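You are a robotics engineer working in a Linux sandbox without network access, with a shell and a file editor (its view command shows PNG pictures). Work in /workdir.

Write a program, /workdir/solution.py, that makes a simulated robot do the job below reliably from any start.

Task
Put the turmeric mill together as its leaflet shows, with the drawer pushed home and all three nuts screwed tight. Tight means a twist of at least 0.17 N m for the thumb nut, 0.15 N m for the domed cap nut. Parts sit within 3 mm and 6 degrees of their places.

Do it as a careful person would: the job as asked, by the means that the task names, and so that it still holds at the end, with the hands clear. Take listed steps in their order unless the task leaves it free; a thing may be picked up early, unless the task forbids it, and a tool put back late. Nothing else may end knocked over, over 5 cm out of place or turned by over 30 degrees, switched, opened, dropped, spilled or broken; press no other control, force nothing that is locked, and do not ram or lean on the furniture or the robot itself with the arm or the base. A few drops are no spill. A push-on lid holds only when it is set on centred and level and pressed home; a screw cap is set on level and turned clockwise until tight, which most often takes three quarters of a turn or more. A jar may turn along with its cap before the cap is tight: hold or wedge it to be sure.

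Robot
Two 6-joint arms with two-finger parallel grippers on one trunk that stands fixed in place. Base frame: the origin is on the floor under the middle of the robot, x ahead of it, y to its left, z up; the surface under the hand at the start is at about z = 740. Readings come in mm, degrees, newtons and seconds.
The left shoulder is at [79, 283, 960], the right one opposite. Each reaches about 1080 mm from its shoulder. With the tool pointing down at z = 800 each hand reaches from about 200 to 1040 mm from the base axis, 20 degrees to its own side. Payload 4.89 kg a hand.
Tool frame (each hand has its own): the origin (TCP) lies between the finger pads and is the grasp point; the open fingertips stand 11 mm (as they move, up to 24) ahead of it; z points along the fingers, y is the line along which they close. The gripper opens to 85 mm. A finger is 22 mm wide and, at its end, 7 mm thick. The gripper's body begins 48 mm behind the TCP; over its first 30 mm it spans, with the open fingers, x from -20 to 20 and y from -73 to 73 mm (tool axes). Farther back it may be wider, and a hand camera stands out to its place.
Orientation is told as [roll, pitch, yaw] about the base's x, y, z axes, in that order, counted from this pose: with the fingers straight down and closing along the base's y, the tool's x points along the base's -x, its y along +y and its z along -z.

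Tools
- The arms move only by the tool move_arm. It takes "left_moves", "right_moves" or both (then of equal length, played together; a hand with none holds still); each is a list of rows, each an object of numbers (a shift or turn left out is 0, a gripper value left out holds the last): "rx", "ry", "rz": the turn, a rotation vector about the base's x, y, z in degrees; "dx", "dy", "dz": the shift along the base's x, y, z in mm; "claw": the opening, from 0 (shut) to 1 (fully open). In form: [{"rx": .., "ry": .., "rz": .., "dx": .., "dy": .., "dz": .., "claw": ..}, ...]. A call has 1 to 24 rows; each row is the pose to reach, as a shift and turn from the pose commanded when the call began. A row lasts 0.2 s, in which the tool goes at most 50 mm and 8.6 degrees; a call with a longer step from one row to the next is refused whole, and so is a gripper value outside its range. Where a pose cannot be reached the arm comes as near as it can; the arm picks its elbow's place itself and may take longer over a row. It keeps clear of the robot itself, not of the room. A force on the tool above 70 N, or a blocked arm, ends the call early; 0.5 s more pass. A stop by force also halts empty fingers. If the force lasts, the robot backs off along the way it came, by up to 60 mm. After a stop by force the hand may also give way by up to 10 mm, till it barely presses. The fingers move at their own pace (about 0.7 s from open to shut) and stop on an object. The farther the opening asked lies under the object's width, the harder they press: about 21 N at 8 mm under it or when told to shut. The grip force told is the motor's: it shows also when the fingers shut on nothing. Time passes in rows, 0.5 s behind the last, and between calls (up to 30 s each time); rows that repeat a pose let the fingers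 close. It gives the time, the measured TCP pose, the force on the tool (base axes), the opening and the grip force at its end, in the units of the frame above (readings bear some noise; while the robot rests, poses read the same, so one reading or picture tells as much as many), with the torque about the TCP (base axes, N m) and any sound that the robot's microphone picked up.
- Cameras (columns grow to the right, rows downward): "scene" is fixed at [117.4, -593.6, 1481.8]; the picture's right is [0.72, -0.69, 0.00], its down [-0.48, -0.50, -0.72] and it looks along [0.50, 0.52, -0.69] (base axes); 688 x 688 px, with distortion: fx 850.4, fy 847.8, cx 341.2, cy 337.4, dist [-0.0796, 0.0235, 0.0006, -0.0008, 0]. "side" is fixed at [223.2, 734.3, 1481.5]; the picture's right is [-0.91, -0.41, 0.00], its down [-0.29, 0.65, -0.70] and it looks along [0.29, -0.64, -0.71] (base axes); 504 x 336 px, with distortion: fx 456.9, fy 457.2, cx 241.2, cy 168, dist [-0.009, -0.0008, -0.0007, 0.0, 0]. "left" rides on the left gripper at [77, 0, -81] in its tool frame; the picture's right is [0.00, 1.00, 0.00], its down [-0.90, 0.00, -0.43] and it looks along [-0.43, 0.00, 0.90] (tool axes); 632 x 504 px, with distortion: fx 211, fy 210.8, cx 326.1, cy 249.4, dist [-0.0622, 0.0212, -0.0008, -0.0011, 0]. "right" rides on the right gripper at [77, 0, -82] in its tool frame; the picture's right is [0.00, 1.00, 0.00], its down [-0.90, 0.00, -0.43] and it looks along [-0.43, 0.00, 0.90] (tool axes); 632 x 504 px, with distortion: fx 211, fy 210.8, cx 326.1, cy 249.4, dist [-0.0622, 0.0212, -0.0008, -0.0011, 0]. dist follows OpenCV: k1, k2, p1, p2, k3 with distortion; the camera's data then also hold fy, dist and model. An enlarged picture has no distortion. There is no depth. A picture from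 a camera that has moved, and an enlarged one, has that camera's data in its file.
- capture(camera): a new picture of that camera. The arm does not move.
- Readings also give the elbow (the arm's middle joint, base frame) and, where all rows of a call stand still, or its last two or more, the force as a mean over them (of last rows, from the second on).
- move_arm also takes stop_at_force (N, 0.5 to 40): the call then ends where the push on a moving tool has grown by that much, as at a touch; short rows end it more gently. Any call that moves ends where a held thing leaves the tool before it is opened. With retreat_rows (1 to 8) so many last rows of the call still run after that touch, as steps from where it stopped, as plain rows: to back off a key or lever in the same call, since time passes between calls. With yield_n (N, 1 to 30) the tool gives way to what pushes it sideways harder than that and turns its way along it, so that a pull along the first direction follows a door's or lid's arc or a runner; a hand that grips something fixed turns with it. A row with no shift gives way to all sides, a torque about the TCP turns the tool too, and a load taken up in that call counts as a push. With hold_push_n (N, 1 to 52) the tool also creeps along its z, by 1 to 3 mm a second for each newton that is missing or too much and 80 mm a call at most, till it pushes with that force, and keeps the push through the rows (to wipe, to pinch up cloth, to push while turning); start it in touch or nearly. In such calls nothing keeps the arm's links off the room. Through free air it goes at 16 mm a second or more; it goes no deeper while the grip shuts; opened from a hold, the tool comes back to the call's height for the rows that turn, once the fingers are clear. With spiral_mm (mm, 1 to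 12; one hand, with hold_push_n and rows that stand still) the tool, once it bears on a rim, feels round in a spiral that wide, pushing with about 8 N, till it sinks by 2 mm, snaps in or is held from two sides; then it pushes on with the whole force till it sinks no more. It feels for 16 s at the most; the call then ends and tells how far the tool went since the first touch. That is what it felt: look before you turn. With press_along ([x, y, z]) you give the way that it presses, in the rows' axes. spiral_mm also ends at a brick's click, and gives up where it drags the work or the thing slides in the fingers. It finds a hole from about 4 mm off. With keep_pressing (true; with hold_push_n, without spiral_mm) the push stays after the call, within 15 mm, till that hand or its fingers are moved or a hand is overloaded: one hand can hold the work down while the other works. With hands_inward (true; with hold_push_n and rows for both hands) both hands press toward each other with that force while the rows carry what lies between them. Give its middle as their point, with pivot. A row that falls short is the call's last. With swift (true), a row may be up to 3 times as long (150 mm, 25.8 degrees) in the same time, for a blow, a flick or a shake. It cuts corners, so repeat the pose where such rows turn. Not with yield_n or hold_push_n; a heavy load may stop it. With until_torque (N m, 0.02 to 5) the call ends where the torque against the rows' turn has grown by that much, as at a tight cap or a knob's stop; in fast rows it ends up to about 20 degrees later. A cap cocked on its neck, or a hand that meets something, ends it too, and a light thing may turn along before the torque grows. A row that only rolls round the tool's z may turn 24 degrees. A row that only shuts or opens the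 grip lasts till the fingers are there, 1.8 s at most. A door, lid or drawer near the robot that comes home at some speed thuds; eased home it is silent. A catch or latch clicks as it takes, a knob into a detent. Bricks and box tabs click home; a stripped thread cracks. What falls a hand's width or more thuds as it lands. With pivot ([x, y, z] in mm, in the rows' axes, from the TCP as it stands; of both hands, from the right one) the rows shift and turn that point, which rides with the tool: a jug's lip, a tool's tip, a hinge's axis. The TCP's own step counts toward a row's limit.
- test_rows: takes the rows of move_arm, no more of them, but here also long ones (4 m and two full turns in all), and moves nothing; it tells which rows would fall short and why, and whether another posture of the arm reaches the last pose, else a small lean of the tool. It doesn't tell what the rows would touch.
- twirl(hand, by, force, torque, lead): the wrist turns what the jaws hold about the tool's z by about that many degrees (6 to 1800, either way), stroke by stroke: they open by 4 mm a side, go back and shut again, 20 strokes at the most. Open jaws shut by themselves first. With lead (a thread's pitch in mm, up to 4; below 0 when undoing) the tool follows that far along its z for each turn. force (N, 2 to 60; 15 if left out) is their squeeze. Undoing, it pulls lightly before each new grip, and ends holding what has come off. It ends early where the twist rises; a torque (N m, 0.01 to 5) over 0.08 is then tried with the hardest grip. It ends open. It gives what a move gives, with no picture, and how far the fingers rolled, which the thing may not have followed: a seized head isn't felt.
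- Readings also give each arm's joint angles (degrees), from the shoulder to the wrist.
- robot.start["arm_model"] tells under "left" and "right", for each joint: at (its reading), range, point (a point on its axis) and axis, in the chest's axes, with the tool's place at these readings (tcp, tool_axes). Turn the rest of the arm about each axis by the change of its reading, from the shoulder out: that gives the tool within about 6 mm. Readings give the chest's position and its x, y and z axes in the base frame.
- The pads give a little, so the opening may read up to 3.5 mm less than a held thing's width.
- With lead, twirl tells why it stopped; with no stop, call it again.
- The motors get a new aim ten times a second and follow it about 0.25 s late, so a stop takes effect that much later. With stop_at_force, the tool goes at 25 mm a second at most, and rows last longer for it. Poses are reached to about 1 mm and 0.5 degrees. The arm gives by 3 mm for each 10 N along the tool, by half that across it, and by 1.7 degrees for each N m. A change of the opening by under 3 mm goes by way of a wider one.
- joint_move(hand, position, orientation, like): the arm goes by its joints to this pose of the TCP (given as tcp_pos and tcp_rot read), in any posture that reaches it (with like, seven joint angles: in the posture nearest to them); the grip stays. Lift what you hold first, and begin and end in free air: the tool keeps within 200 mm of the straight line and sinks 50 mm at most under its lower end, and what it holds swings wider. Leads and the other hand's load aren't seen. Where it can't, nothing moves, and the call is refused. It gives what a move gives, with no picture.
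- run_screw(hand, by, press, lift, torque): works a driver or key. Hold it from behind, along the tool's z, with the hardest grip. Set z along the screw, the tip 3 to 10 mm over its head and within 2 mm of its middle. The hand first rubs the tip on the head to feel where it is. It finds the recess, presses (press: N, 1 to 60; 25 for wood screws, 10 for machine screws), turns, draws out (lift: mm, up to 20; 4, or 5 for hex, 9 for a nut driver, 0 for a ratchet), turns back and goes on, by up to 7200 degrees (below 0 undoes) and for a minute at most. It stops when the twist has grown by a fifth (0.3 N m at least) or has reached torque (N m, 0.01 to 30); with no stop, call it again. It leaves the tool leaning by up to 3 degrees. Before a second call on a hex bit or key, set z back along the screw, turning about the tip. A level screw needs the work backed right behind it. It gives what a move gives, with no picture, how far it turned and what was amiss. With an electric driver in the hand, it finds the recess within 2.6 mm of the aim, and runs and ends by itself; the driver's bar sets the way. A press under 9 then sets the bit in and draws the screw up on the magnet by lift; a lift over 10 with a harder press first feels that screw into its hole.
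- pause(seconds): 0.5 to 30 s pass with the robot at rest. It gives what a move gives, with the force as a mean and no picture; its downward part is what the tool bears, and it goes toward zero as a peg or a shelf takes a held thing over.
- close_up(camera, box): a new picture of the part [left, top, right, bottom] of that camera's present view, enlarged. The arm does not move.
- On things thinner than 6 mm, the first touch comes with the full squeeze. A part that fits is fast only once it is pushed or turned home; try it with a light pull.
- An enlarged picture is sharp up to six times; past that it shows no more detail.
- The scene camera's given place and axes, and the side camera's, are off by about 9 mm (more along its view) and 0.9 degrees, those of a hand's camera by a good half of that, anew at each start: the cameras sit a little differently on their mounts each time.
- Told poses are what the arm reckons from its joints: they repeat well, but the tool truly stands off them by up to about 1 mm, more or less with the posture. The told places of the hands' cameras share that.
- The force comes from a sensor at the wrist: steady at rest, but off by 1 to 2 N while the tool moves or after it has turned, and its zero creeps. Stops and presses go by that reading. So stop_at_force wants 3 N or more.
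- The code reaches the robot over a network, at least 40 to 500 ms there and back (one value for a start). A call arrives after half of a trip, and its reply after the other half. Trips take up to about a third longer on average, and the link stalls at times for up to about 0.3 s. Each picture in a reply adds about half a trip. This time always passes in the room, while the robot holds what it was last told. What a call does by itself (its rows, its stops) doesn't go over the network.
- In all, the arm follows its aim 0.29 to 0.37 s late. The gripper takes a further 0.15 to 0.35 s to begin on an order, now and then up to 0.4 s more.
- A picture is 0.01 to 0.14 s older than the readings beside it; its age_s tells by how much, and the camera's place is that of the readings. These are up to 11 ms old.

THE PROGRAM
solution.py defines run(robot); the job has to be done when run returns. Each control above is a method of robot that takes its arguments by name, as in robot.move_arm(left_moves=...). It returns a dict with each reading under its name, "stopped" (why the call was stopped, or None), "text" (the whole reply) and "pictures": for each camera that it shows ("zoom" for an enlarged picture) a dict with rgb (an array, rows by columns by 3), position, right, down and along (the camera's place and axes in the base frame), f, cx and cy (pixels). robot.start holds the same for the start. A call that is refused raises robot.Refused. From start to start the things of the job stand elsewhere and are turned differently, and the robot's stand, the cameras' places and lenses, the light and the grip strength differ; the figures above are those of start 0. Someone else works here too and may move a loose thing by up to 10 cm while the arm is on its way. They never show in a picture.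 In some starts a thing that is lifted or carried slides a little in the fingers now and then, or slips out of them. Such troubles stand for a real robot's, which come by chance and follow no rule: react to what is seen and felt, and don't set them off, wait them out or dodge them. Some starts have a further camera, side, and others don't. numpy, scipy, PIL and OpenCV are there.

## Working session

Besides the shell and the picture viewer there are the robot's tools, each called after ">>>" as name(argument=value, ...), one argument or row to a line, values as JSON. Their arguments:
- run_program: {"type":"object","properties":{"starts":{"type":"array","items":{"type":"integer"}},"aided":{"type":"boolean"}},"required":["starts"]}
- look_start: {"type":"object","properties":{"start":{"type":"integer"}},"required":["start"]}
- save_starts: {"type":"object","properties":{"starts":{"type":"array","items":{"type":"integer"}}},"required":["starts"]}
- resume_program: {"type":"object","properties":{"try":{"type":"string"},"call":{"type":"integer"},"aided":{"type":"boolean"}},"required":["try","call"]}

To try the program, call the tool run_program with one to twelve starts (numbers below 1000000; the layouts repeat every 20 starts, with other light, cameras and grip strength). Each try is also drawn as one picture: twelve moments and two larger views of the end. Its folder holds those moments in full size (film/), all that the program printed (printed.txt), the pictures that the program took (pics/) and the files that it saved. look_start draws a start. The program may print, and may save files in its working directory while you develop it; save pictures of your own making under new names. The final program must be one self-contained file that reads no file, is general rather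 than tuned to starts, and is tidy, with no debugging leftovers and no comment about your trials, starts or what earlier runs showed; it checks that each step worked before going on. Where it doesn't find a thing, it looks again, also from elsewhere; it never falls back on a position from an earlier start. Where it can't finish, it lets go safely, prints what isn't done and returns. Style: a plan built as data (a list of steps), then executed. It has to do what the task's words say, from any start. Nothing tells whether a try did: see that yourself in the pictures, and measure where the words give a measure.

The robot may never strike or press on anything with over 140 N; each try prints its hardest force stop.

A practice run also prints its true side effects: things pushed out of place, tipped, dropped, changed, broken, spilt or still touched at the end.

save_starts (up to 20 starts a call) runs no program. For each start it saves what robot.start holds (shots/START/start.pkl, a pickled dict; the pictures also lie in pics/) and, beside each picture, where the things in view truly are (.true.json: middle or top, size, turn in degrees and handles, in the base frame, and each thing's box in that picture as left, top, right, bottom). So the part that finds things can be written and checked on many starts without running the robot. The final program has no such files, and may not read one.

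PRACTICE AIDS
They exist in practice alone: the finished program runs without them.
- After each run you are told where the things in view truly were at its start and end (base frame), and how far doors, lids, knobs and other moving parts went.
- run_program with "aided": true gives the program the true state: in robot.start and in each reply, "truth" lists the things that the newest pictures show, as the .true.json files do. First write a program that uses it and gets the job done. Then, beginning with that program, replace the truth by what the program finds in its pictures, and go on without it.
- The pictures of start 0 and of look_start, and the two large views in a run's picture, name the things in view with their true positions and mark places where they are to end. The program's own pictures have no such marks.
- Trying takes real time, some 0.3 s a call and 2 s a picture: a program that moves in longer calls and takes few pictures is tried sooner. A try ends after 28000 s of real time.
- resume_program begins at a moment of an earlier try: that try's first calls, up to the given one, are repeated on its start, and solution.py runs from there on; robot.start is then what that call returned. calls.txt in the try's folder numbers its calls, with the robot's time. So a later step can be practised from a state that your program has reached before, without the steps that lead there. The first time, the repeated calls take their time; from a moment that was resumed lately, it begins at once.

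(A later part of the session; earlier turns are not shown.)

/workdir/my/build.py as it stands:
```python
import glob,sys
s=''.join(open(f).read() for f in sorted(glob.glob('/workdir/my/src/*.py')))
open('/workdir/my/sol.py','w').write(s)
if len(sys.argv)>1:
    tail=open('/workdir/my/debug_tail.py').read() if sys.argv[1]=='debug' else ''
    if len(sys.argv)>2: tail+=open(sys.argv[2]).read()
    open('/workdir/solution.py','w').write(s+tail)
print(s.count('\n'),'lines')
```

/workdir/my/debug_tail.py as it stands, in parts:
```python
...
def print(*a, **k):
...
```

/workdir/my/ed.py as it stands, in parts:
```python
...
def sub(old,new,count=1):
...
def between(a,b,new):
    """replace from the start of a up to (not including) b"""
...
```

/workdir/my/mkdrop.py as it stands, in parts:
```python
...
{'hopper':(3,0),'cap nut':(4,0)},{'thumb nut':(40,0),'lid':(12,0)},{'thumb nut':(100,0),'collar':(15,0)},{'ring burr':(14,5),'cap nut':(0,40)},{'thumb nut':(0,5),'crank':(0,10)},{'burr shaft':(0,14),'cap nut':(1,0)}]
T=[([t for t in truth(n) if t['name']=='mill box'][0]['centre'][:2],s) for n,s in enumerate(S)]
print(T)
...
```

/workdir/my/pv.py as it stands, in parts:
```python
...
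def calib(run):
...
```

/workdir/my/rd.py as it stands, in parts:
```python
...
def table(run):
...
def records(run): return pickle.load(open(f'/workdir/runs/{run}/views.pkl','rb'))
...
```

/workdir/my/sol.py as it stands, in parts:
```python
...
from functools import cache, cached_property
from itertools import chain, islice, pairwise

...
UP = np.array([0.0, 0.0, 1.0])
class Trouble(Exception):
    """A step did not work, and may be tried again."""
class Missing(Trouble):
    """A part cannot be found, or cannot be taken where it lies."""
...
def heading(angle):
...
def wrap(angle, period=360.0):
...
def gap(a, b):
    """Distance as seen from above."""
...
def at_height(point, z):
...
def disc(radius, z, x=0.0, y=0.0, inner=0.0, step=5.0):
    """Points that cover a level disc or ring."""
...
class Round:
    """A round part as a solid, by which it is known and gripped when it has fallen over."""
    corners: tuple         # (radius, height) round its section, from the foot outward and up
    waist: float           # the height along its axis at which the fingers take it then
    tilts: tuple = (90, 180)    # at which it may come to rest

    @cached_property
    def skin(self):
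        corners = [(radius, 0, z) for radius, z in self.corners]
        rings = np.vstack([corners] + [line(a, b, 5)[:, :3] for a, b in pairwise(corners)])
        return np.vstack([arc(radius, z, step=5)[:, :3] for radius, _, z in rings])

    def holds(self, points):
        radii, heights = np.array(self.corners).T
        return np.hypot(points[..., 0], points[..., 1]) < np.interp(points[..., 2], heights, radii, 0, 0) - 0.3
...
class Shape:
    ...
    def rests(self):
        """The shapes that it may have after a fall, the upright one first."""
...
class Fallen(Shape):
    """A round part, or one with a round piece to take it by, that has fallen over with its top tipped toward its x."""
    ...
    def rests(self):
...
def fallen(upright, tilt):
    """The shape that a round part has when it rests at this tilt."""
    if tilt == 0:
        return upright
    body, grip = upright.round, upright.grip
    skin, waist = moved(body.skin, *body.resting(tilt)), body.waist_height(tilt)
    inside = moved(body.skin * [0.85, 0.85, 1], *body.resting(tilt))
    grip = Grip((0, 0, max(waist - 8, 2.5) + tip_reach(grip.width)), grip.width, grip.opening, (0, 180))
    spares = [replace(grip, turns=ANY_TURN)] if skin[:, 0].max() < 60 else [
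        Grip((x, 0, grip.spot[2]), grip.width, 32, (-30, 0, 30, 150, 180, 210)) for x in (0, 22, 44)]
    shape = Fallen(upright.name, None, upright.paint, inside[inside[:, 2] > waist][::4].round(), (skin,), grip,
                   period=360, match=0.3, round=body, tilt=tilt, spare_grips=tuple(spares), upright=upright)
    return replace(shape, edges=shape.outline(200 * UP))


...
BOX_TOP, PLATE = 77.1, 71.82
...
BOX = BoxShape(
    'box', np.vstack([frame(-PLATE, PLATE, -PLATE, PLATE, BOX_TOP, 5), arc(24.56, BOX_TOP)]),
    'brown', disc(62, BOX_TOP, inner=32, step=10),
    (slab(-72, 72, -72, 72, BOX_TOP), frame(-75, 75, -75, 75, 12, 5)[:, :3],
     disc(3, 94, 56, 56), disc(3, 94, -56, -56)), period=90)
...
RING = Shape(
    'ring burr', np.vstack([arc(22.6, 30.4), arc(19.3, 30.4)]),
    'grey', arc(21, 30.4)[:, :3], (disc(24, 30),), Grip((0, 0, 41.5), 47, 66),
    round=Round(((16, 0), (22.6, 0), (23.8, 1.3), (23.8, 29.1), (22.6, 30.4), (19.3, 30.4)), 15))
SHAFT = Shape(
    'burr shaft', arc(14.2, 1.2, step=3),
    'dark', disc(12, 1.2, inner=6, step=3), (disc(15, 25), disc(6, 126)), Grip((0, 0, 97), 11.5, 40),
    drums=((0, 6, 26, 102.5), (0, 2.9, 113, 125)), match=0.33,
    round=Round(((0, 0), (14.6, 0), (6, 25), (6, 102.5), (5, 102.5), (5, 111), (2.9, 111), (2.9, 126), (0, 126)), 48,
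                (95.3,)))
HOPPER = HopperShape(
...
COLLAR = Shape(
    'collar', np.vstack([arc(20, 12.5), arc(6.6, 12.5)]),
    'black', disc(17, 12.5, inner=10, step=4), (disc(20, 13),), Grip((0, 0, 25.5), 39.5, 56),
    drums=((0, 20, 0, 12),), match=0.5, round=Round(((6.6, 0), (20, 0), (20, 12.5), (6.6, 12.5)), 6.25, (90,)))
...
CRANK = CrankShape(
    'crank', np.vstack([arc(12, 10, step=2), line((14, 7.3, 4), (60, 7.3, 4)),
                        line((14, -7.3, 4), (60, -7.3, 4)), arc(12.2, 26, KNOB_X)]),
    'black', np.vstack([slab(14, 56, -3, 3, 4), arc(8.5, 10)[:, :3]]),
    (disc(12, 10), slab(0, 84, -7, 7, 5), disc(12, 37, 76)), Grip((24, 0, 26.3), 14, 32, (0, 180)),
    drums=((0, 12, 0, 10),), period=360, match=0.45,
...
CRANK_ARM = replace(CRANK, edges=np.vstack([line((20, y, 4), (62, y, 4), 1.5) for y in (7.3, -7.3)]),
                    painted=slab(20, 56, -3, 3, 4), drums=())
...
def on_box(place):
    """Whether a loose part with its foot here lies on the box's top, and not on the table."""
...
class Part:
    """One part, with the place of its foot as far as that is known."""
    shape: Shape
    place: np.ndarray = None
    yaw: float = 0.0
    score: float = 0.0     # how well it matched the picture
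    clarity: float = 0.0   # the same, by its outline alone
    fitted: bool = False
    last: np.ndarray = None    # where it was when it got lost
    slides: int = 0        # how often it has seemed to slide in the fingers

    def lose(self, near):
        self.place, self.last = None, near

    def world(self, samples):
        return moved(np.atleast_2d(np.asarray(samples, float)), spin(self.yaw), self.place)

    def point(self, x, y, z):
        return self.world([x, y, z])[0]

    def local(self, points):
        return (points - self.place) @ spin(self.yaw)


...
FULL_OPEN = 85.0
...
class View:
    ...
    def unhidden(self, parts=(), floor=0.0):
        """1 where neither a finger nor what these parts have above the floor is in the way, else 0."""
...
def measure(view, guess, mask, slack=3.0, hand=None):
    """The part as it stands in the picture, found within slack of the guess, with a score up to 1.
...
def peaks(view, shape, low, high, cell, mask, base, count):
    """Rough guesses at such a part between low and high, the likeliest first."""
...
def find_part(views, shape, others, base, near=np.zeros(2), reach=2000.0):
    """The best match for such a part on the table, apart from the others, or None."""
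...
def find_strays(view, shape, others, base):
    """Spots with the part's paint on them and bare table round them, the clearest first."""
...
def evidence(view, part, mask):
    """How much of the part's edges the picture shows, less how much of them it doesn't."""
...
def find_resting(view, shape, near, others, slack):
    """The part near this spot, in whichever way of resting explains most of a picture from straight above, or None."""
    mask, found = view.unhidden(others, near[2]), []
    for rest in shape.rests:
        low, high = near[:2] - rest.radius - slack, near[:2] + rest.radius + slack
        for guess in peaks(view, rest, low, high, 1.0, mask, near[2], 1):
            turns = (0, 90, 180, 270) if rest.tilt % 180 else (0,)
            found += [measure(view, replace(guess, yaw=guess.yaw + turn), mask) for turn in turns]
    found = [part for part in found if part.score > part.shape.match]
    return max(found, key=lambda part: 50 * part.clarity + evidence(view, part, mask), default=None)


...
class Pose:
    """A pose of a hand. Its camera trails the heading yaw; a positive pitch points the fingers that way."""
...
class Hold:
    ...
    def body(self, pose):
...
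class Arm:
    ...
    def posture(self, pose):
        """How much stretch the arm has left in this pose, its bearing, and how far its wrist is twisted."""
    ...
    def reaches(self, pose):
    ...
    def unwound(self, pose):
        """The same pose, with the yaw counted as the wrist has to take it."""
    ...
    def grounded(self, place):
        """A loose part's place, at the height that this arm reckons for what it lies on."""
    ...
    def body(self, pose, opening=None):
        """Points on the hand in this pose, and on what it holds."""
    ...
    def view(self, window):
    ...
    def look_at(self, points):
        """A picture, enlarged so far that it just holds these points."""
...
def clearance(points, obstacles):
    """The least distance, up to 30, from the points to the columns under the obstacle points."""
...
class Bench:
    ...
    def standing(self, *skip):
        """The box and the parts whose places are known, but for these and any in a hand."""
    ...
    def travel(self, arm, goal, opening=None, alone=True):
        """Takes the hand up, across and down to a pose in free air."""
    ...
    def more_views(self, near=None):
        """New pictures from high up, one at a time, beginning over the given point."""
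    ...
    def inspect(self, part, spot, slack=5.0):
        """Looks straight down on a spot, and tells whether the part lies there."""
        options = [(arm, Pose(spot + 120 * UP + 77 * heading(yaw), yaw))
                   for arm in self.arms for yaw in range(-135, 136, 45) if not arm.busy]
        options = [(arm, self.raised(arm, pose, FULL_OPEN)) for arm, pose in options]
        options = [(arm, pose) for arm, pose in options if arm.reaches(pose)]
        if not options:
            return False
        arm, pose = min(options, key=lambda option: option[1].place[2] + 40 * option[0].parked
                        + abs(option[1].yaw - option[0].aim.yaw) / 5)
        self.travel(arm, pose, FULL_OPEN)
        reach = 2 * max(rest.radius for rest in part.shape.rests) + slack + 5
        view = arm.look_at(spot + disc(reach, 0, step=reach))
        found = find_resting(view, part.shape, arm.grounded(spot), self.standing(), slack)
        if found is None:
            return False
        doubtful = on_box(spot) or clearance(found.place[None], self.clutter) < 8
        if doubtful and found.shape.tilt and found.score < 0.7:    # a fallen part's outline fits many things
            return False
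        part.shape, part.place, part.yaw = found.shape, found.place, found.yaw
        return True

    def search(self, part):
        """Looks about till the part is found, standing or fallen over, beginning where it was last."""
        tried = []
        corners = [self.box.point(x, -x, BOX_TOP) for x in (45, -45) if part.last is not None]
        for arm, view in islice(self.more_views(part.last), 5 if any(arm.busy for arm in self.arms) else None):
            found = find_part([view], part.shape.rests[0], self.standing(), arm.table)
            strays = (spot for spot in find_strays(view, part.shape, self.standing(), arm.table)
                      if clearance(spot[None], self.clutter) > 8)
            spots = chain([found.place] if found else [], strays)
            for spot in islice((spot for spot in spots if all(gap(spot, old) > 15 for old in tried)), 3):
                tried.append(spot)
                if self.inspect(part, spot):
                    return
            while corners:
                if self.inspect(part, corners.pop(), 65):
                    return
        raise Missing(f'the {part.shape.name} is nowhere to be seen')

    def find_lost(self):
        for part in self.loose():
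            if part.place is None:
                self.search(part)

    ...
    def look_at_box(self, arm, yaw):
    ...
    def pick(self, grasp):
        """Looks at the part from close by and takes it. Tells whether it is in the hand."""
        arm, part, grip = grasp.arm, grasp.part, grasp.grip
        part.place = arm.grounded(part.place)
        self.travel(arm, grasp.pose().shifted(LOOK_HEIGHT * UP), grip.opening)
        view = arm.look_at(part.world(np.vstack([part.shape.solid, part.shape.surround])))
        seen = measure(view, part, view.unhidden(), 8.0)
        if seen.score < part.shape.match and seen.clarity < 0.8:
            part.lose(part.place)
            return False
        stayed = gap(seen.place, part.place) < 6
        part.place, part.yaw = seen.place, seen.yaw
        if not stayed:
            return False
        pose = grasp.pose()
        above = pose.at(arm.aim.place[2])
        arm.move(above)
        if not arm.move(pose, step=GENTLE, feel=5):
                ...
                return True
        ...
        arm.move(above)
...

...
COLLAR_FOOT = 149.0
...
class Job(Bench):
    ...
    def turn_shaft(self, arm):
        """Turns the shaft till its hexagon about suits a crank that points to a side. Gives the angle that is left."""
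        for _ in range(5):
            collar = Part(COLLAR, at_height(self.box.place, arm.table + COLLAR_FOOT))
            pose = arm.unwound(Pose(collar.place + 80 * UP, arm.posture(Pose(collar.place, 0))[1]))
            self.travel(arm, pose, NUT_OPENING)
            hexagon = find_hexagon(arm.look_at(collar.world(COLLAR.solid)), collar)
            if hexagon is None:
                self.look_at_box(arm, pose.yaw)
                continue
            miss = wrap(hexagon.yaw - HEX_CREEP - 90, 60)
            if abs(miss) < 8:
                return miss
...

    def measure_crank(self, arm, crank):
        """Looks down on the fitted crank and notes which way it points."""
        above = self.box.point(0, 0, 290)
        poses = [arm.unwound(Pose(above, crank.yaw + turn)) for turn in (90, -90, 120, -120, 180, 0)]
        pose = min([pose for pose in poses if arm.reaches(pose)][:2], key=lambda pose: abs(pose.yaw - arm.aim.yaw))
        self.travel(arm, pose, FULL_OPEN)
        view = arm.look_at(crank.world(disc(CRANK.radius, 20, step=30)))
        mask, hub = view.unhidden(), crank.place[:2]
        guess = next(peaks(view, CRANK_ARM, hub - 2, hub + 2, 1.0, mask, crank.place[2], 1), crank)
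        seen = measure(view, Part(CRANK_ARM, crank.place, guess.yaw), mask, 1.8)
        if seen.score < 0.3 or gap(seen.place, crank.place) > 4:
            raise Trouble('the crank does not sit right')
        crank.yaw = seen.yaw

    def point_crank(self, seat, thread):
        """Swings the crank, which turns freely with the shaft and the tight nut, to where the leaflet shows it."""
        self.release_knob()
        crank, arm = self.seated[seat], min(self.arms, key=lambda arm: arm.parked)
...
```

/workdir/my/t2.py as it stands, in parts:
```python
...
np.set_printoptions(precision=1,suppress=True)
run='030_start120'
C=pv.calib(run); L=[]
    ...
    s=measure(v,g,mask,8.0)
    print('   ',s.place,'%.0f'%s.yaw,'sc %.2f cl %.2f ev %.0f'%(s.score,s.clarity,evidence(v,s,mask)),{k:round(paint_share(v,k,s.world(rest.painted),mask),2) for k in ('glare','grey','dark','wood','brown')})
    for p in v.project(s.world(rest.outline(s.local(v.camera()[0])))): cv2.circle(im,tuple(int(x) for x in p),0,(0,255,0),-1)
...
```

View /workdir/my/a.jpg

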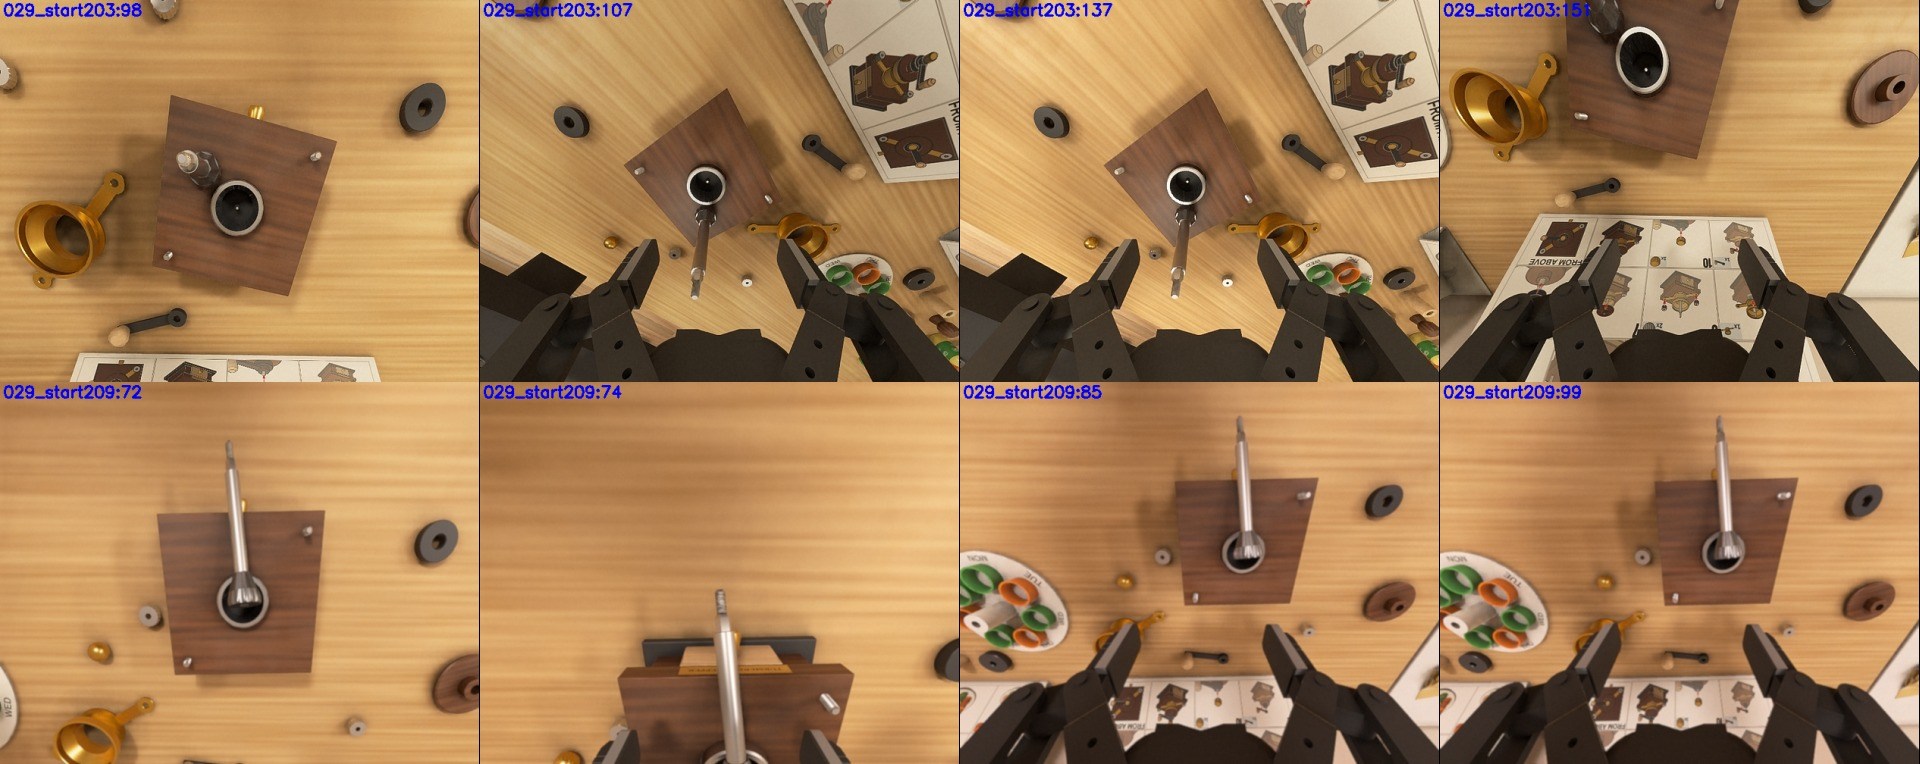

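```bash
cd /workdir/my; cat > t5.py <<'EOF'
import rd,pv,sol,numpy as np,time
from sol import *
np.set_printoptions(precision=1,suppress=True)
def boxof(run,v):
    t=[r for r in rd.records(run) if len(r[3])==2 and r[3][1] and 'mill box' in r[3][1]][-1][3][1]['mill box'][0]
    b=Part(BOX,at_height(t['centre'],740.6),t['yaw']); return b
cases=[]
for run,n in (('029_start203',98),('029_start203',107),('029_start209',72),('029_start209',85)):
    v=rd.view(run,n); cases.append((run,n,v,boxof(run,v)))
for n in (114,125):
    cases.append(('120',n,pv.view('030_start120',n,'left'),pv.calib('030_start120')['left'][1]))
for run,n,v,box in cases:
    ring=Part(RING,box.point(0,0,60)); near=box.point(0,0,BOX_TOP); slack=70
    for others in ([box,ring],):
      mask=v.unhidden(others,near[2]); print(run,n)
      for rest in (SHAFT,replace(SHAFT.rests[1],paint='grey')):
        low,high=near[:2]-slack-20*bool(rest.tilt),near[:2]+slack+20*bool(rest.tilt); t0=time.process_time()
        for g in peaks(v,rest,low,high,1.0,mask,near[2],8 if not rest.tilt else 3):
            S=[measure(v,replace(g,yaw=g.yaw+t),mask) for t in ((0,180) if rest.tilt else (0,))]
            s=max(S,key=lambda s:s.clarity)
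            print('   ',rest.tilt,'%.2f'%g.score,s.place,'%.0f'%s.yaw,'sc %.2f cl %.2f ev %.0f'%(s.score,s.clarity,evidence(v,s,mask)))
        print('    t %.1f'%(time.process_time()-t0))
EOF
python3 t5.py
```

```text
029_start203 98
    0.0 0.53 [ 635.6 -138.   817.7] 0 sc 0.82 cl 0.82 ev 33
    0.0 0.52 [ 598.2 -152.2  817.7] -0 sc 0.10 cl 0.10 ev -115
    0.0 0.52 [736.  -65.4 817.7] -0 sc 0.12 cl 0.12 ev -145
    0.0 0.52 [ 664.  -164.6  817.7] 0 sc 0.11 cl 0.11 ev -120
    0.0 0.51 [674.1 -50.6 817.7] -0 sc 0.09 cl 0.09 ev -122
    0.0 0.50 [720.2 -62.1 817.7] 0 sc 0.10 cl 0.10 ev -130
    0.0 0.49 [641.7 -43.9 817.7] 0 sc 0.09 cl 0.09 ev -101
    0.0 0.48 [701.3 -56.6 817.7] 0 sc 0.11 cl 0.11 ev -141
    t 0.3
    95.3 0.26 [ 600.9 -113.3  817.7] 78 sc 0.08 cl 0.31 ev -45
    95.3 0.26 [608.3 -80.5 817.7] 78 sc 0.10 cl 0.34 ev -49
    95.3 0.24 [ 630.5 -107.9  817.7] 266 sc 0.06 cl 0.20 ev -87
    t 2.5
029_start203 107
    0.0 0.51 [735.6 -64.6 817.7] -0 sc 0.12 cl 0.12 ev -146
    0.0 0.51 [ 624.7 -157.1  817.7] -0 sc 0.35 cl 0.35 ev -69
    0.0 0.50 [676.4 -51.7 817.7] -0 sc 0.12 cl 0.12 ev -131
    0.0 0.50 [ 652.5 -163.4  817.7] -0 sc 0.18 cl 0.18 ev -141
    0.0 0.49 [652.1 -45.9 817.7] -0 sc 0.14 cl 0.14 ev -133
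    0.0 0.49 [720.5 -61.1 817.7] -0 sc 0.14 cl 0.14 ev -119
    0.0 0.49 [ 664.3 -170.7  817.7] -0 sc 0.25 cl 0.25 ev -134
    0.0 0.46 [702.9 -56.8 817.7] -0 sc 0.15 cl 0.15 ev -140
    t 0.3
    95.3 0.43 [ 605.3 -145.8  817.7] 234 sc 0.38 cl 0.38 ev -36
    95.3 0.42 [ 620.5 -109.5  817.7] 238 sc 0.19 cl 0.19 ev -75
    95.3 0.41 [ 605.2 -131.4  817.7] 246 sc 0.32 cl 0.32 ev -61
    t 2.6
029_start209 72
    0.0 0.55 [408.7 -87.4 817.7] 0 sc 0.11 cl 0.11 ev -137
    0.0 0.55 [408.5 -52.6 817.7] 0 sc 0.09 cl 0.09 ev -139
    0.0 0.52 [ 411.  -123.2  817.7] 0 sc 0.09 cl 0.09 ev -116
    0.0 0.51 [521.5  -7.8 817.7] 0 sc 0.11 cl 0.11 ev -138
    0.0 0.51 [428.2 -50.3 817.7] -0 sc 0.05 cl 0.05 ev -123
    0.0 0.50 [458.4  -9.3 817.7] -0 sc 0.06 cl 0.06 ev -126
    0.0 0.49 [ 476.6 -121.3  817.7] -0 sc 0.24 cl 0.24 ev -126
    0.0 0.49 [506.4  -7.7 817.7] -0 sc 0.11 cl 0.11 ev -120
    t 0.3
    95.3 0.42 [422.6 -69.5 817.7] 187 sc 0.79 cl 0.79 ev 23
    95.3 0.40 [402.2 -71.9 817.7] 367 sc 0.51 cl 0.55 ev -3
    95.3 0.37 [ 403.3 -116.8  817.7] 269 sc 0.31 cl 0.33 ev -60
    t 2.4
029_start209 85
    0.0 0.55 [409.9 -87.7 817.7] 0 sc 0.33 cl 0.33 ev -139
    0.0 0.54 [522.3  -9.4 817.7] -0 sc 0.16 cl 0.16 ev -90
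    0.0 0.54 [410.7 -50.  817.7] 0 sc 0.15 cl 0.15 ev -70
    0.0 0.50 [459.4 -10.7 817.7] 0 sc 0.16 cl 0.16 ev -113
    0.0 0.50 [ 412.  -126.2  817.7] -0 sc 0.07 cl 0.07 ev -147
    0.0 0.49 [426.3 -49.7 817.7] -0 sc 0.13 cl 0.13 ev -104
    0.0 0.48 [426.7 -86.9 817.7] -0 sc 0.20 cl 0.20 ev -141
    0.0 0.48 [434.5 -10.8 817.7] 0 sc 0.10 cl 0.10 ev -105
    t 0.3
    95.3 0.43 [404.3 -72.8 817.7] 11 sc 0.57 cl 0.61 ev 5
    95.3 0.42 [423.  -69.5 817.7] 189 sc 0.85 cl 0.85 ev 24
    95.3 0.39 [390.5 -75.1 817.7] 371 sc 0.34 cl 0.57 ev 1
    t 2.3
120 114
    0.0 0.55 [571.5 -76.6 818.2] 0 sc 0.12 cl 0.12 ev -113
    0.0 0.52 [503.8 -69.3 818.2] -0 sc 0.11 cl 0.11 ev -122
    0.0 0.51 [597.7 -75.8 818.2] -0 sc 0.17 cl 0.17 ev -113
    0.0 0.51 [569.2  39.9 818.2] 0 sc 0.09 cl 0.09 ev -115
    0.0 0.51 [618.3  34.  818.2] -0 sc 0.14 cl 0.14 ev -122
    0.0 0.50 [609.9   8.7 818.2] 0 sc 0.47 cl 0.47 ev -113
    0.0 0.50 [541.6 -72.9 818.2] -0 sc 0.08 cl 0.08 ev -114
    0.0 0.49 [540.5  43.6 818.2] -0 sc 0.11 cl 0.11 ev -107
    t 0.3
    95.3 0.76 [621.1  -5.7 818.2] 243 sc 0.93 cl 0.93 ev 54
    95.3 0.54 [615.9 -15.4 818.2] 244 sc 0.58 cl 0.58 ev -3
    95.3 0.50 [627.4   6.4 818.2] 244 sc 0.46 cl 0.56 ev -13
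    t 2.4
120 125
    0.0 0.54 [626.1  32.8 818.2] 0 sc 0.11 cl 0.11 ev -15
    0.0 0.53 [502.9 -68.6 818.2] -0 sc 0.14 cl 0.14 ev -147
    0.0 0.52 [568.8 -75.6 818.2] -0 sc 0.39 cl 0.39 ev -110
    0.0 0.51 [603.3  35.6 818.2] -0 sc 0.19 cl 0.19 ev -103
    0.0 0.50 [540.1  43.4 818.2] -0 sc 0.14 cl 0.14 ev -111
    0.0 0.49 [513.2  16.7 818.2] -0 sc 0.14 cl 0.14 ev -67
    0.0 0.49 [541.2 -72.8 818.2] 0 sc 0.18 cl 0.18 ev -149
    0.0 0.49 [569.7  39.8 818.2] -0 sc 0.23 cl 0.23 ev -119
    t 0.3
    95.3 0.71 [620.5  -6.3 818.2] 243 sc 0.91 cl 0.91 ev 17
    95.3 0.59 [614.6 -16.6 818.2] 245 sc 0.62 cl 0.62 ev -8
    95.3 0.51 [627.3   6.9 818.2] 244 sc 0.71 cl 0.71 ev -34
    t 2.5
```

```bash
cd /workdir/my; grep -H -E 'find_resting.*\[[0-9.-]+, [0-9.-]+, 81[0-9]' ../runs/02[5-9]_*/log.txt | grep -v 'burr shaft' | sed 's#../runs/##; s#/log.txt: *find_resting##' | cut -c1-170 | head -20; grep -n "search\|inspect\|find_resting\|on_box" mock.py mock_extra.py | head -20
```

```text
029_start200 view 125 ring burr -> tilt 0.0 ring burr [567.7, -8.8, 817.4] yaw -0.0 score 0.58 ERR [-0.3, 6.2, 18.4] yaw 0.0 tilt 20
029_start200 view 139 ring burr -> tilt 0.0 ring burr [567.8, -8.6, 817.4] yaw 0.0 score 0.57 ERR [-0.2, 6.4, 18.4] yaw 0.0 tilt 20
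029_start200 view 152 ring burr -> tilt 0.0 ring burr [567.8, -8.5, 817.4] yaw 0.0 score 0.57 ERR [-0.2, 6.5, 18.4] yaw 0.0 tilt 20
029_start200 view 165 ring burr -> tilt 0.0 ring burr [567.6, -8.5, 817.4] yaw -0.0 score 0.58 ERR [-0.4, 6.5, 18.4] yaw 0.0 tilt 20
029_start200 view 187 ring burr -> tilt 0.0 ring burr [568.0, -9.6, 817.6] yaw -0.0 score 0.57 ERR [0.0, 5.4, 18.6] yaw 0.0 tilt 20
029_start200 view 322 ring burr -> tilt 0.0 ring burr [597.9, -12.1, 817.6] yaw -0.0 score 0.58 ERR [2.9, 1.9, 20.6] yaw 0.0 tilt 24
029_start200 view 368 ring burr -> tilt 0.0 ring burr [613.1, -19.0, 817.6] yaw 0.0 score 0.69 ERR [3.1, 4.0, 19.6] yaw 0.0 tilt 26
029_start201 view 78 ring burr -> tilt 0.0 ring burr [606.0, -121.3, 817.7] yaw -0.0 score 0.73 ERR [4.0, 7.7, 15.7] yaw 0.0 tilt 36
029_start203 view 350 thumb nut -> tilt 180 thumb nut [614.7, -75.8, 817.9] yaw 176.9 score 0.84 ERR [-0.3, 0.2, -0.1] yaw -92.1 tilt 180
029_start204 view 127 hopper -> tilt 0.0 hopper [654.5, -45.0, 817.2] yaw 138.7 score 0.48 ERR [0.5, 1.0, 14.2] yaw 3.7 tilt 15
029_start205 view 118 thumb nut -> tilt 0.0 thumb nut [586.3, 120.8, 817.6] yaw -0.0 score 1.00 ERR [0.3, -0.2, -0.4] yaw 0.0 tilt 0
029_start205 view 231 thumb nut -> tilt 90 thumb nut [613.8, 233.7, 817.6] yaw -22.3 score 0.35 ERR [30.8, 73.7, -4.4] yaw 84.7 tilt 0
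029_start205 view 242 thumb nut -> tilt 0.0 thumb nut [588.2, 120.1, 817.6] yaw 0.0 score 1.00 ERR [0.2, 0.1, -0.4] yaw 0.0 tilt 0
029_start205 view 250 thumb nut -> tilt 90 thumb nut [614.8, 235.8, 817.6] yaw -19.7 score 0.36 ERR [31.8, 75.8, -4.4] yaw 87.3 tilt 0
029_start205 view 261 thumb nut -> tilt 0.0 thumb nut [588.1, 119.9, 817.6] yaw -0.0 score 1.00 ERR [0.1, -0.1, -0.4] yaw 0.0 tilt 0
029_start205 view 269 thumb nut -> tilt 90 thumb nut [613.4, 233.6, 817.6] yaw -5.8 score 0.32 ERR [30.4, 73.6, -4.4] yaw 101.2 tilt 0
029_start205 view 280 thumb nut -> tilt 0.0 thumb nut [588.1, 120.1, 817.6] yaw -0.0 score 1.00 ERR [0.1, 0.1, -0.4] yaw 0.0 tilt 0
029_start205 view 288 thumb nut -> tilt 90 thumb nut [615.0, 235.8, 817.6] yaw -18.6 score 0.36 ERR [32.0, 75.8, -4.4] yaw 88.4 tilt 0
029_start205 view 299 thumb nut -> tilt 0.0 thumb nut [588.0, 119.8, 817.6] yaw -0.0 score 1.00 ERR [0.0, -0.2, -0.4] yaw 0.0 tilt 0
029_start205 view 313 thumb nut -> tilt 90 thumb nut [613.9, 234.6, 817.6] yaw -19.2 score 0.35 ERR [30.9, 74.6, -4.4] yaw 87.8 tilt 0
mock.py:140:sol.find_resting=lambda view,shape,near,others,*a:next((copy(p) for p in unknown(shape,others) if gap(p.place,near)<20),None)
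```

```bash
cd /workdir/my; cat mock.py | cut -c1-200; cat ed.py
```

```text
"""kinematic mock: python3 mock.py [-v] starts..."""
import os,sys,pickle,time,traceback,numpy as np
import sol
from sol import *
from lay import truth
SH={'mill box':BOX,'mill drawer':DRAWER,'ring burr':RING,'burr shaft':SHAFT,'mill hopper':HOPPER,'thumb nut':THUMB_NUT,'hopper lid':LID,'grind collar':COLLAR,'mill crank':CRANK,'domed cap nut':CAP_NUT
def tpart(t):
    sh=SH[t['name']]; p=at_height(t['centre'],t['foot_top_z'][0]); y=t['yaw']
    if sh is CRANK: p=p-38.5*heading(y)
    if sh is HOPPER: y+=45
    return Part(sh,p,y)
FLOOR={'drawer':12,'ring burr':60,'burr shaft':60,'hopper':78,'thumb nut':88,'lid':123,'collar':149,'crank':163,'cap nut':179}
class Refused(Exception): pass
V='-v' in sys.argv
class Robot:
    Refused=Refused
    def __init__(s,n):
        s.start=pickle.load(open(f'/workdir/shots/{n}/start.pkl','rb')); s.r={k:v for k,v in s.start.items() if k not in('pictures','arm_model')}
        T=truth(n); s.parts=[tpart(t) for t in T if t['name'] in SH]; s.box=[p for p in s.parts if p.shape is BOX][0]
        cl=[np.zeros((0,3))]
        for t in T:
            if t['name'] not in SH and t.get('size'):
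                w,h,z=t['size']; P=slab(-w/2,w/2,-h/2,h/2,z,10)
                if 'leaf' in t['name']: P[:,2]=np.minimum(z,10+(P[:,1]+h/2)*2.6)
                if 'turnt' in t['name']: P=disc(106,20,step=10)
                cl.append(moved(P,spin(t['yaw']),at_height(t['centre'],740)))
        s.clutter=np.vstack(cl); s.clock=0; s.n=0; s.held={'left':None,'right':None}; s.turns={}; s.worst={}; s.step=''; s.picks=0; s.tq=0; s.carried=0; s.rng=np.random.default_rng(n+int(os.environ.ge
        for pt in s.parts*('MOVE' in os.environ):
            if pt is s.box or s.rng.random()>float(os.environ['MOVE']): continue
            ob=np.vstack([s.clutter]+[q.world(q.shape.solid) for q in s.parts if q is not pt]); p0=pt.place
            for k in range(50):
                pt.place=p0+heading(s.rng.uniform(0,360))*s.rng.uniform(30,100)
                if clearance(pt.world(pt.shape.solid*[1,1,0]),ob)>4 and pt.place[0]>250: break
                pt.place=p0
        s.pos={h:np.array(s.r[h+'_tcp_pos']) for h in s.held}; s.rot={h:Rotation.from_euler('xyz',s.r[h+'_tcp_rot'],degrees=True) for h in s.held}; s.yaw={h:0. for h in s.held}; s.w={h:85. for h in s.
    def pose(s,h): return Pose(s.pos[h],s.yaw[h],-s.rot[h].as_euler('xyz',degrees=True)[1])
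    def reply(s,stopped=None):
        r={'stopped':stopped,'text':'','clock':s.clock}
        for h in s.held:
            r[h+'_tcp_pos']=list(s.pos[h]); r[h+'_tcp_rot']=list(s.rot[h].as_euler('xyz',degrees=True)); r[h+'_width']=s.w[h]
            r[h+'_joint angles']=[0,0,0,0,0,0,s.yaw[h]*(1 if h=='left' else -1)]; r[h+'_ft_torque']=[0,0,s.tq if s.held[h] else 0]; r[h+'_contact_force']=[0,0,0]; r[h+'_gripper_force']=21
        return r
    def floor(s,p):
        l=s.box.local(p.place)
        if p.shape is DRAWER: return 752 if abs(l[0])<5 and -100<l[1]<0 else 740
        if max(abs(l[:2]))<70: return 740+FLOOR[p.shape.name]-s.down(p)
        return 740
    def down(s,p): return min(6,s.turns.get(p,0)/360*(1 if p.shape is THUMB_NUT else .6))
    def note(s,key,v):
        if v<s.worst.get(key,(99,))[0]: s.worst[key]=(round(v,1),s.n)
    def grip(s,h,c):
        if c>0 or s.w[h]==0:
            if c*85>s.w[h]+.5 and s.held[h]:
                p=s.held[h].part; p.place[2]=s.floor(p); s.held[h]=None
                if V: print('   release',p.shape.name,p.place.round(),round(p.yaw))
            if not s.held[h]: s.w[h]=c*85
            return
        if s.held[h]: return
        for p in s.parts:
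            G=p.shape.grip and [g for g in p.shape.grips+p.shape.rough_grips if np.linalg.norm(p.point(*g.spot)-s.pos[h])<9 and (min(abs(wrap(s.yaw[h]-p.yaw-t)) for t in g.turns)<8 or not p.shape.peri
            if G:
                s.carried=0
                s.w[h]=G[0].width; s.held[h]=Hold.of(p,s.pose(h)); s.picks+=s.floor(p)==740
                if V: print('   grip',h,p.shape.name,p.place.round(),'yaw',round(s.yaw[h]))
                return
            if p.shape is CRANK and np.linalg.norm(p.point(76,0,27)-s.pos[h])<20: s.w[h]=23.7; return
        s.w[h]=5.8*(gap(s.box.place,s.pos[h])<3 and abs(s.pos[h][2]-940)<3)
    def move_arm(s,left_moves=None,right_moves=None,stop_at_force=None,until_torque=None,**kw):
        s.n+=1; s.clock+=.8
        M={h:m for h,m in(('left',left_moves),('right',right_moves)) if m}
        p0=dict(s.pos); r0=dict(s.rot); N=len(list(M.values())[0]); assert 1<=N<=24
        for i in range(N):
            for h,m in M.items():
                row=m[i]; d=np.array([row.get(k,0) for k in('dx','dy','dz')]); rv=np.array([row.get(k,0) for k in('rx','ry','rz')])
                if 'claw' in row: assert 0<=row['claw']<=1
                p=p0[h]+d; R=Rotation.from_rotvec(rv,degrees=True)*r0[h]; dp=np.linalg.norm(p-s.pos[h]); dr=(R*s.rot[h].inv()).as_rotvec(degrees=True)
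                roll=dp<1e-6 and np.linalg.norm(dr[:2])<.3
                if dp>50 or np.linalg.norm(dr)>(24 if roll else 8.6): raise Refused(f'step {dp} {dr}')
                s.clock+=max(.2,dp/25 if stop_at_force else 0)
                old=s.yaw[h]; s.pos[h]=p; s.rot[h]=R; s.yaw[h]+=wrap(R.as_euler('xyz',degrees=True)[2]-s.yaw[h])
                if 'claw' in row: s.grip(h,row['claw'])
                A=JOB.arms[h=='right']; st,az,tw=A.posture(s.pose(h)); s.note(f'stretch',st); s.note('twist',175-abs(s.yaw[h]-az) if abs(s.pose(h).pitch)<1 else 175-abs(tw))
                H=s.held[h]; skip=[]
                if H and H.part.shape.tilt and s.pose(h).pitch<H.pitch-10 and not (A.hold and A.hold.rough):
                    T=H.tipped(); H.part.shape=T.part.shape; H=s.held[h]=replace(T,part=H.part)
                if H and not roll: s.carried+=dp
                if H and H.part.shape.name in s.drops and s.carried>s.drops[H.part.shape.name]:
                    pt=H.part; del s.drops[pt.shape.name]; pt.shape=s.rng.choice(pt.shape.rests[1:] or pt.shape.rests); pt.yaw=s.rng.uniform(-180,180)
                    ob=np.vstack([s.clutter]+[q.world(q.shape.solid) for q in s.parts if q is not pt])
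                    for k in range(500):
                        pt.place=at_height(s.pos[h]+s.rng.normal(size=3)*60,740)
                        if clearance(pt.world(pt.shape.solid*[1,1,0]),ob)>3 and pt.place[0]>250: break
                    print('   drop',pt.shape.name,pt.shape.tilt,pt.place.round(),round(pt.yaw))
                    s.held[h]=None; s.w[h]=0; return s.reply('the held thing left the tool')
                if H:
                    q=H.part_at(s.pose(h)); pt=H.part; skip=[pt]
                    if pt.shape in(THUMB_NUT,CAP_NUT) and s.floor(pt)>800 and roll and until_torque:
                        s.turns[pt]=s.turns.get(pt,0)+old-s.yaw[h]; pt.place[2]=s.floor(pt); s.held[h]=Hold.of(pt,s.pose(h))
                        if s.down(pt)>=6: return s.reply('the torque grew by the amount asked')
                    else:
                        s.tq=0.3*(pt.shape in(THUMB_NUT,CAP_NUT) and s.down(pt)>=6)
                        if pt.shape is CAP_NUT and s.down(pt)>=6 and not any(a.busy for a in JOB.arms):
                            [c for c in s.parts if c.shape is CRANK][0].yaw+=s.yaw[h]-old
                        pt.place,pt.yaw=q.place,q.yaw
                    f=s.floor(pt)
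                    f+=2*(abs(H.pitch)>35)
                    if pt.place[2]<f-.01 and stop_at_force and d[2]<0:
                        s.pos[h]=s.pos[h]+UP*(f-pt.place[2]); pt.place[2]=f; return s.reply('the force on the tool changed')
                elif s.w[h]==0:
                    D=[c for c in s.parts if c.shape is DRAWER][0]; l=s.box.local(s.pos[h]); ld=s.box.local(D.place); skip=[D]
                    if l[2]<60 and abs(l[0])<10 and l[1]+67>ld[1]:
                        D.place=s.box.point(0,min(l[1]+67,-31),12)
                        if l[1]+67>-31: s.pos[h]=s.box.point(l[0],-98,l[2]); return s.reply('the force')
                po=s.pose(h); hp=A.hull(po,s.w[h])
                for q in s.parts:
                    if q not in skip and gap(q.place,po.place)<260 and not(q.shape.grip and (min(gap(q.point(*g.spot),po.place) for g in q.shape.grips+q.shape.rough_grips)<5 or abs(po.pitch)>5 and gap
                        if not (q.shape is CRANK and q.place[2]>800): s.note(f'{s.step[:14]}|hand-{q.shape.name}',clearance(hp,q.world(q.shape.solid)))
                        if H and s.floor(H.part)==740 and not(H.part.shape is DRAWER and q is s.box) and not (H.part.place[2]>800 and max(abs(s.box.local(q.place)[:2]))<70 and max(abs(s.box.local(H.pa
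                s.note(f'{s.step[:14]}|hand-clutter',clearance(hp,s.clutter)); s.note('hand-table',hp[:,2].min()-740+4)
                o='left' if h=='right' else 'right'; oo=s.pose(o)
                if np.linalg.norm(oo.place-po.place)<400: s.note(f'{s.step[:14]}|hand-hand',cKDTree(moved(hand_points(round(s.w[o])),oo.tool,oo.place)).query(hp)[0].min())
        return s.reply()
    def close_up(s,camera,box):
        s.n+=1; s.clock+=.4; assert box[2]>box[0]>=0 and box[3]>box[1]>=0 and box[2]<=632 and box[3]<=504,box
        ax=s.pose(camera).tool@CAMERA_AXES
        return {'stopped':None,'text':'','pictures':{'zoom':dict(rgb=np.zeros((504,632,3),np.uint8),f=400,cx=316,cy=252,right=ax[:,0],down=ax[:,1],along=ax[:,2])}}
    def pause(s,seconds): s.n+=1; s.clock+=seconds; return s.reply()
def copy(p): return Part(p.shape,p.place.copy(),p.yaw,0.9,0.9)
def measure(view,guess,mask,slack=3,hand=None):
    p=min([p for p in R.parts if p.shape.name==guess.shape.name],key=lambda p:gap(p.place,guess.place)); q=copy(p); q.place[2]=guess.place[2]
    q.yaw=guess.yaw+wrap(p.yaw-guess.yaw,p.shape.period) if p.shape.period else guess.yaw
    if p.shape.tilt!=guess.shape.tilt or gap(p.place,guess.place)>slack*1.4 or abs(p.place[2]-guess.place[2])>4: q=copy(guess); q.score=q.clarity=0.05
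    return q
def find_part(views,shape,others,base,near=None,reach=None):
    for p in R.parts:
        if p.shape is shape and inview(views,p) and not any(o.shape is shape and gap(o.place,p.place)<5 for o in others): return copy(p)
def inview(views,p): return len(views)>1 or gap(views[0].camera()[0]+50*heading(bearing(-views[0].tool[:,0])),p.place)<230
def unknown(shape,others): return [p for p in R.parts if p.shape.name==shape.name and not any(o.shape.name==shape.name and gap(o.place,p.place)<5 for o in others)]
sol.find_strays=lambda view,shape,others,base:[p.place+[4,3,0] for p in unknown(shape,others) if inview([view],p)]
sol.find_resting=lambda view,shape,near,others,*a:next((copy(p) for p in unknown(shape,others) if gap(p.place,near)<20),None)
sol.measure=measure; sol.find_part=find_part; sol.find_box=lambda *a:Part(BOX,R.box.place.copy(),wrap(R.box.yaw,90),.9)
sol.calibrate=lambda *a:(np.zeros(6),sol.find_box()); sol.support=lambda *a:(1,1); sol.map_clutter=lambda *a:R.clutter
sol.opening_contrast=lambda v,f:1. if abs(wrap(f.yaw-R.box.yaw))<10 else 0
sol.View.unhidden=lambda *a:None
exec(open('/workdir/my/mock_extra.py').read())
_att=sol.attempt
def att(job,name,*a):
    global JOB
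    JOB=job; R.step=name; c=R.clock; t=time.process_time(); ok=_att(job,name,*a)
    if V: print(f'{name}: {R.clock-c:.0f}s cpu {time.process_time()-t:.1f} call {R.n}')
    return ok
sol.attempt=att
for n in [int(a) for a in sys.argv[1:] if a!='-v']:
    R=Robot(n); t=time.process_time(); print('==',n,end=' ')
    try: sol.run(R)
    except Exception: traceback.print_exc()
    print(f'   clock {R.clock:.0f} calls {R.n} picks {R.picks} cpu {time.process_time()-t:.0f}',{k:v for k,v in R.worst.items() if v[0]<4})
import glob
def sub(old,new,count=1):
    hits=[p for p in sorted(glob.glob('/workdir/my/src/*.py')) if old in open(p).read()]
    assert len(hits)==1,(len(hits),old)
    s=open(hits[0]).read(); assert count==0 or s.count(old)==count,(s.count(old),old)
    open(hits[0],'w').write(s.replace(old,new))
def between(a,b,new):
    """replace from the start of a up to (not including) b"""
    hits=[p for p in sorted(glob.glob('/workdir/my/src/*.py')) if a in open(p).read()]
    assert len(hits)==1,(len(hits),a)
    s=open(hits[0]).read(); assert s.count(a)==1,a
    i=s.index(a); j=s.index(b,i+len(a)) if b else len(s)
    open(hits[0],'w').write(s[:i]+new+s[j:])
```

```bash
cd /workdir/my; cat > e5.py <<'EOF'
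from ed import *
# the lying shaft's paint
sub("""    tilts: tuple = (90, 180)    # at which it may come to rest
""","""    tilts: tuple = (90, 180)    # at which it may come to rest
    paint: str = None      # that it shows then, if not the same as upright
""")
sub("""    shape = Fallen(upright.name, None, upright.paint, inside[inside[:, 2] > waist][::4].round(), (skin,), grip,
                   period=360, match=0.3, round=body, tilt=tilt, spare_grips=tuple(spares), upright=upright)
""","""    shape = Fallen(upright.name, None, body.paint or upright.paint, inside[inside[:, 2] > waist][::4].round(), (skin,),
                   grip, period=360, match=0.3, round=body, tilt=tilt, spare_grips=tuple(spares), upright=upright)
""")
sub("""                (95.3,)))""","""                (95.3,), 'grey'))""")
sub("""    slides: int = 0        # how often it has seemed to slide in the fingers

""","""    slides: int = 0        # how often it has seemed to slide in the fingers
    doubts: tuple = ()     # the places at which a close look has not shown it

    def doubted_at(self, place):
        return sum(gap(place, doubt) < 6 for doubt in self.doubts)

""")
sub("""        for guess in peaks(view, rest, low, high, 1.0, mask, near[2], 1):
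            turns""","""        for guess in peaks(view, rest, low, high, 1.0, mask, near[2], 1 if slack < 20 else 2 if rest.tilt else 8):
            turns""")
sub("""        options = [(arm, Pose(spot + 120 * UP + 77 * heading(yaw), yaw))
""","""        height = max(120, part.shape.rests[0].height + 45)
        options = [(arm, Pose(spot + height * UP + 77 * heading(yaw), yaw))
""")
sub("""        if found is None:
            return False
        doubtful = on_box(spot) or clearance(found.place[None], self.clutter) < 8
        if doubtful and found.shape.tilt and found.score < 0.7:    # a fallen part's outline fits many things
            return False
""","""        if found is None or part.doubted_at(found.place) > 1:
            return False
        crowded = on_box(spot) or clearance(found.place[None], self.clutter) < 8
        if found.score < (0.7 * crowded if found.shape.tilt else 0.5 * on_box(spot)):    # chance fits are common there
            return False
""")
between("    def search(self, part):","    def find_lost(self):",'''    def likely_spots(self, part, arm, view):
        """Where one picture says that the part may be: upright on the table, on the box, or fallen on the table."""
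        upright, others = part.shape.rests[0], self.standing()
        found = find_part([view], upright, others, arm.table)
        if found:
            yield found.place
        if part.last is not None:
            found = find_resting(view, upright, arm.grounded(self.box.point(0, 0, BOX_TOP)), others, 70)
            if found and found.score > 0.6:
                yield found.place
        for spot in find_strays(view, upright, others, arm.table):
            if clearance(spot[None], self.clutter) > 8:
                yield spot

    def search(self, part):
        """Looks about till the part is found, standing or fallen over, beginning where it was last."""
        tried = []
        corners = [self.box.point(x, -x, BOX_TOP) for x in (45, -45) if part.last is not None]
        for arm, view in islice(self.more_views(part.last), 5 if any(arm.busy for arm in self.arms) else None):
            spots = self.likely_spots(part, arm, view)
            for spot in islice((spot for spot in spots if all(gap(spot, old) > 15 for old in tried)), 3):
                tried.append(spot)
                if self.inspect(part, spot):
                    return
            while corners:
                if self.inspect(part, corners.pop(), 65):
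                    return
        raise Missing(f'the {part.shape.name} is nowhere to be seen')

''')
sub("from itertools import chain, islice, pairwise","from itertools import islice, pairwise")
sub("""        if seen.score < part.shape.match and seen.clarity < 0.8:
            part.lose(part.place)
""","""        if seen.score < part.shape.match and seen.clarity < (0.5 if part.doubted_at(part.place) else 0.8):
            part.doubts += (part.place,)
            part.lose(part.place)
""")
between("    def measure_crank(self, arm, crank):","    def point_crank(",'''    def measure_crank(self, arm, crank):
        """Looks down on the fitted crank, from more sides if need be, and notes which way it points."""
        above, hub = self.box.point(0, 0, 290), crank.place[:2]
        poses = [arm.unwound(Pose(above, crank.yaw + turn)) for turn in (90, -90, 120, -120, 180, 0)]
        poses = [pose for pose in poses if arm.reaches(pose)]
        for pose in sorted(poses[:2], key=lambda pose: abs(pose.yaw - arm.aim.yaw)) + poses[2:]:
            self.travel(arm, pose, FULL_OPEN)
            view = arm.look_at(crank.world(disc(CRANK.radius, 20, step=30)))
            mask = view.unhidden()
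            guess = next(peaks(view, CRANK_ARM, hub - 2, hub + 2, 1.0, mask, crank.place[2], 1), crank)
            seen = measure(view, Part(CRANK_ARM, crank.place, guess.yaw), mask, 1.8)
            if (seen.score > 0.3 or seen.clarity > 0.7) and gap(seen.place, crank.place) < 4:
                crank.yaw = seen.yaw
                return
        raise Trouble('the crank does not sit right')

''')
sub("""        for _ in range(5):
            collar = Part(COLLAR, at_height(self.box.place, arm.table + COLLAR_FOOT))
            pose = arm.unwound(Pose(collar.place + 80 * UP, arm.posture(Pose(collar.place, 0))[1]))
""","""        aside = 0
        for _ in range(6):
            collar = Part(COLLAR, at_height(self.box.place, arm.table + COLLAR_FOOT))
            pose = arm.unwound(Pose(collar.place + 80 * UP, arm.posture(Pose(collar.place, 0))[1] + aside))
""")
sub("""                self.look_at_box(arm, pose.yaw)
                continue
""","""                self.look_at_box(arm, pose.yaw)
                aside = wrap(aside + 45, 135)    # the light falls otherwise from another side
                continue
""")
EOF
python3 e5.py; python3 build.py; grep -n "chain" sol.py; awk 'length>120' sol.py
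```

```text
2100 lines
```

```bash
cd /workdir/my; sed -n 140,170p debug_tail.py; cat x_stop.py; cat build.py; bash mk.sh 2>&1 | tail -8 | cut -c1-250
```

```text
        _keepc = _constants(); globals()['_constants'] = lambda: _keepc
        PLAN = PLAN[k:]
        Job = lambda robot: job; Job.clear_hands = _Job.clear_hands
        if 'left_tcp_pos' not in readings: job.arms[0].call('pause', seconds=0.5)
    try: _run(robot)
    except _End: print('ended early')
    except Exception:
        _log(_tb.format_exc()); print(_tb.format_exc()[-500:])
    _log('END clock', _D['clock'], 'cpu', _time.process_time())
_D['stop']='screw the first thumb nut tight'
import glob,sys
s=''.join(open(f).read() for f in sorted(glob.glob('/workdir/my/src/*.py')))
open('/workdir/my/sol.py','w').write(s)
if len(sys.argv)>1:
    tail=open('/workdir/my/debug_tail.py').read() if sys.argv[1]=='debug' else ''
    if len(sys.argv)>2: tail+=open(sys.argv[2]).read()
    open('/workdir/solution.py','w').write(s+tail)
print(s.count('\n'),'lines')
```

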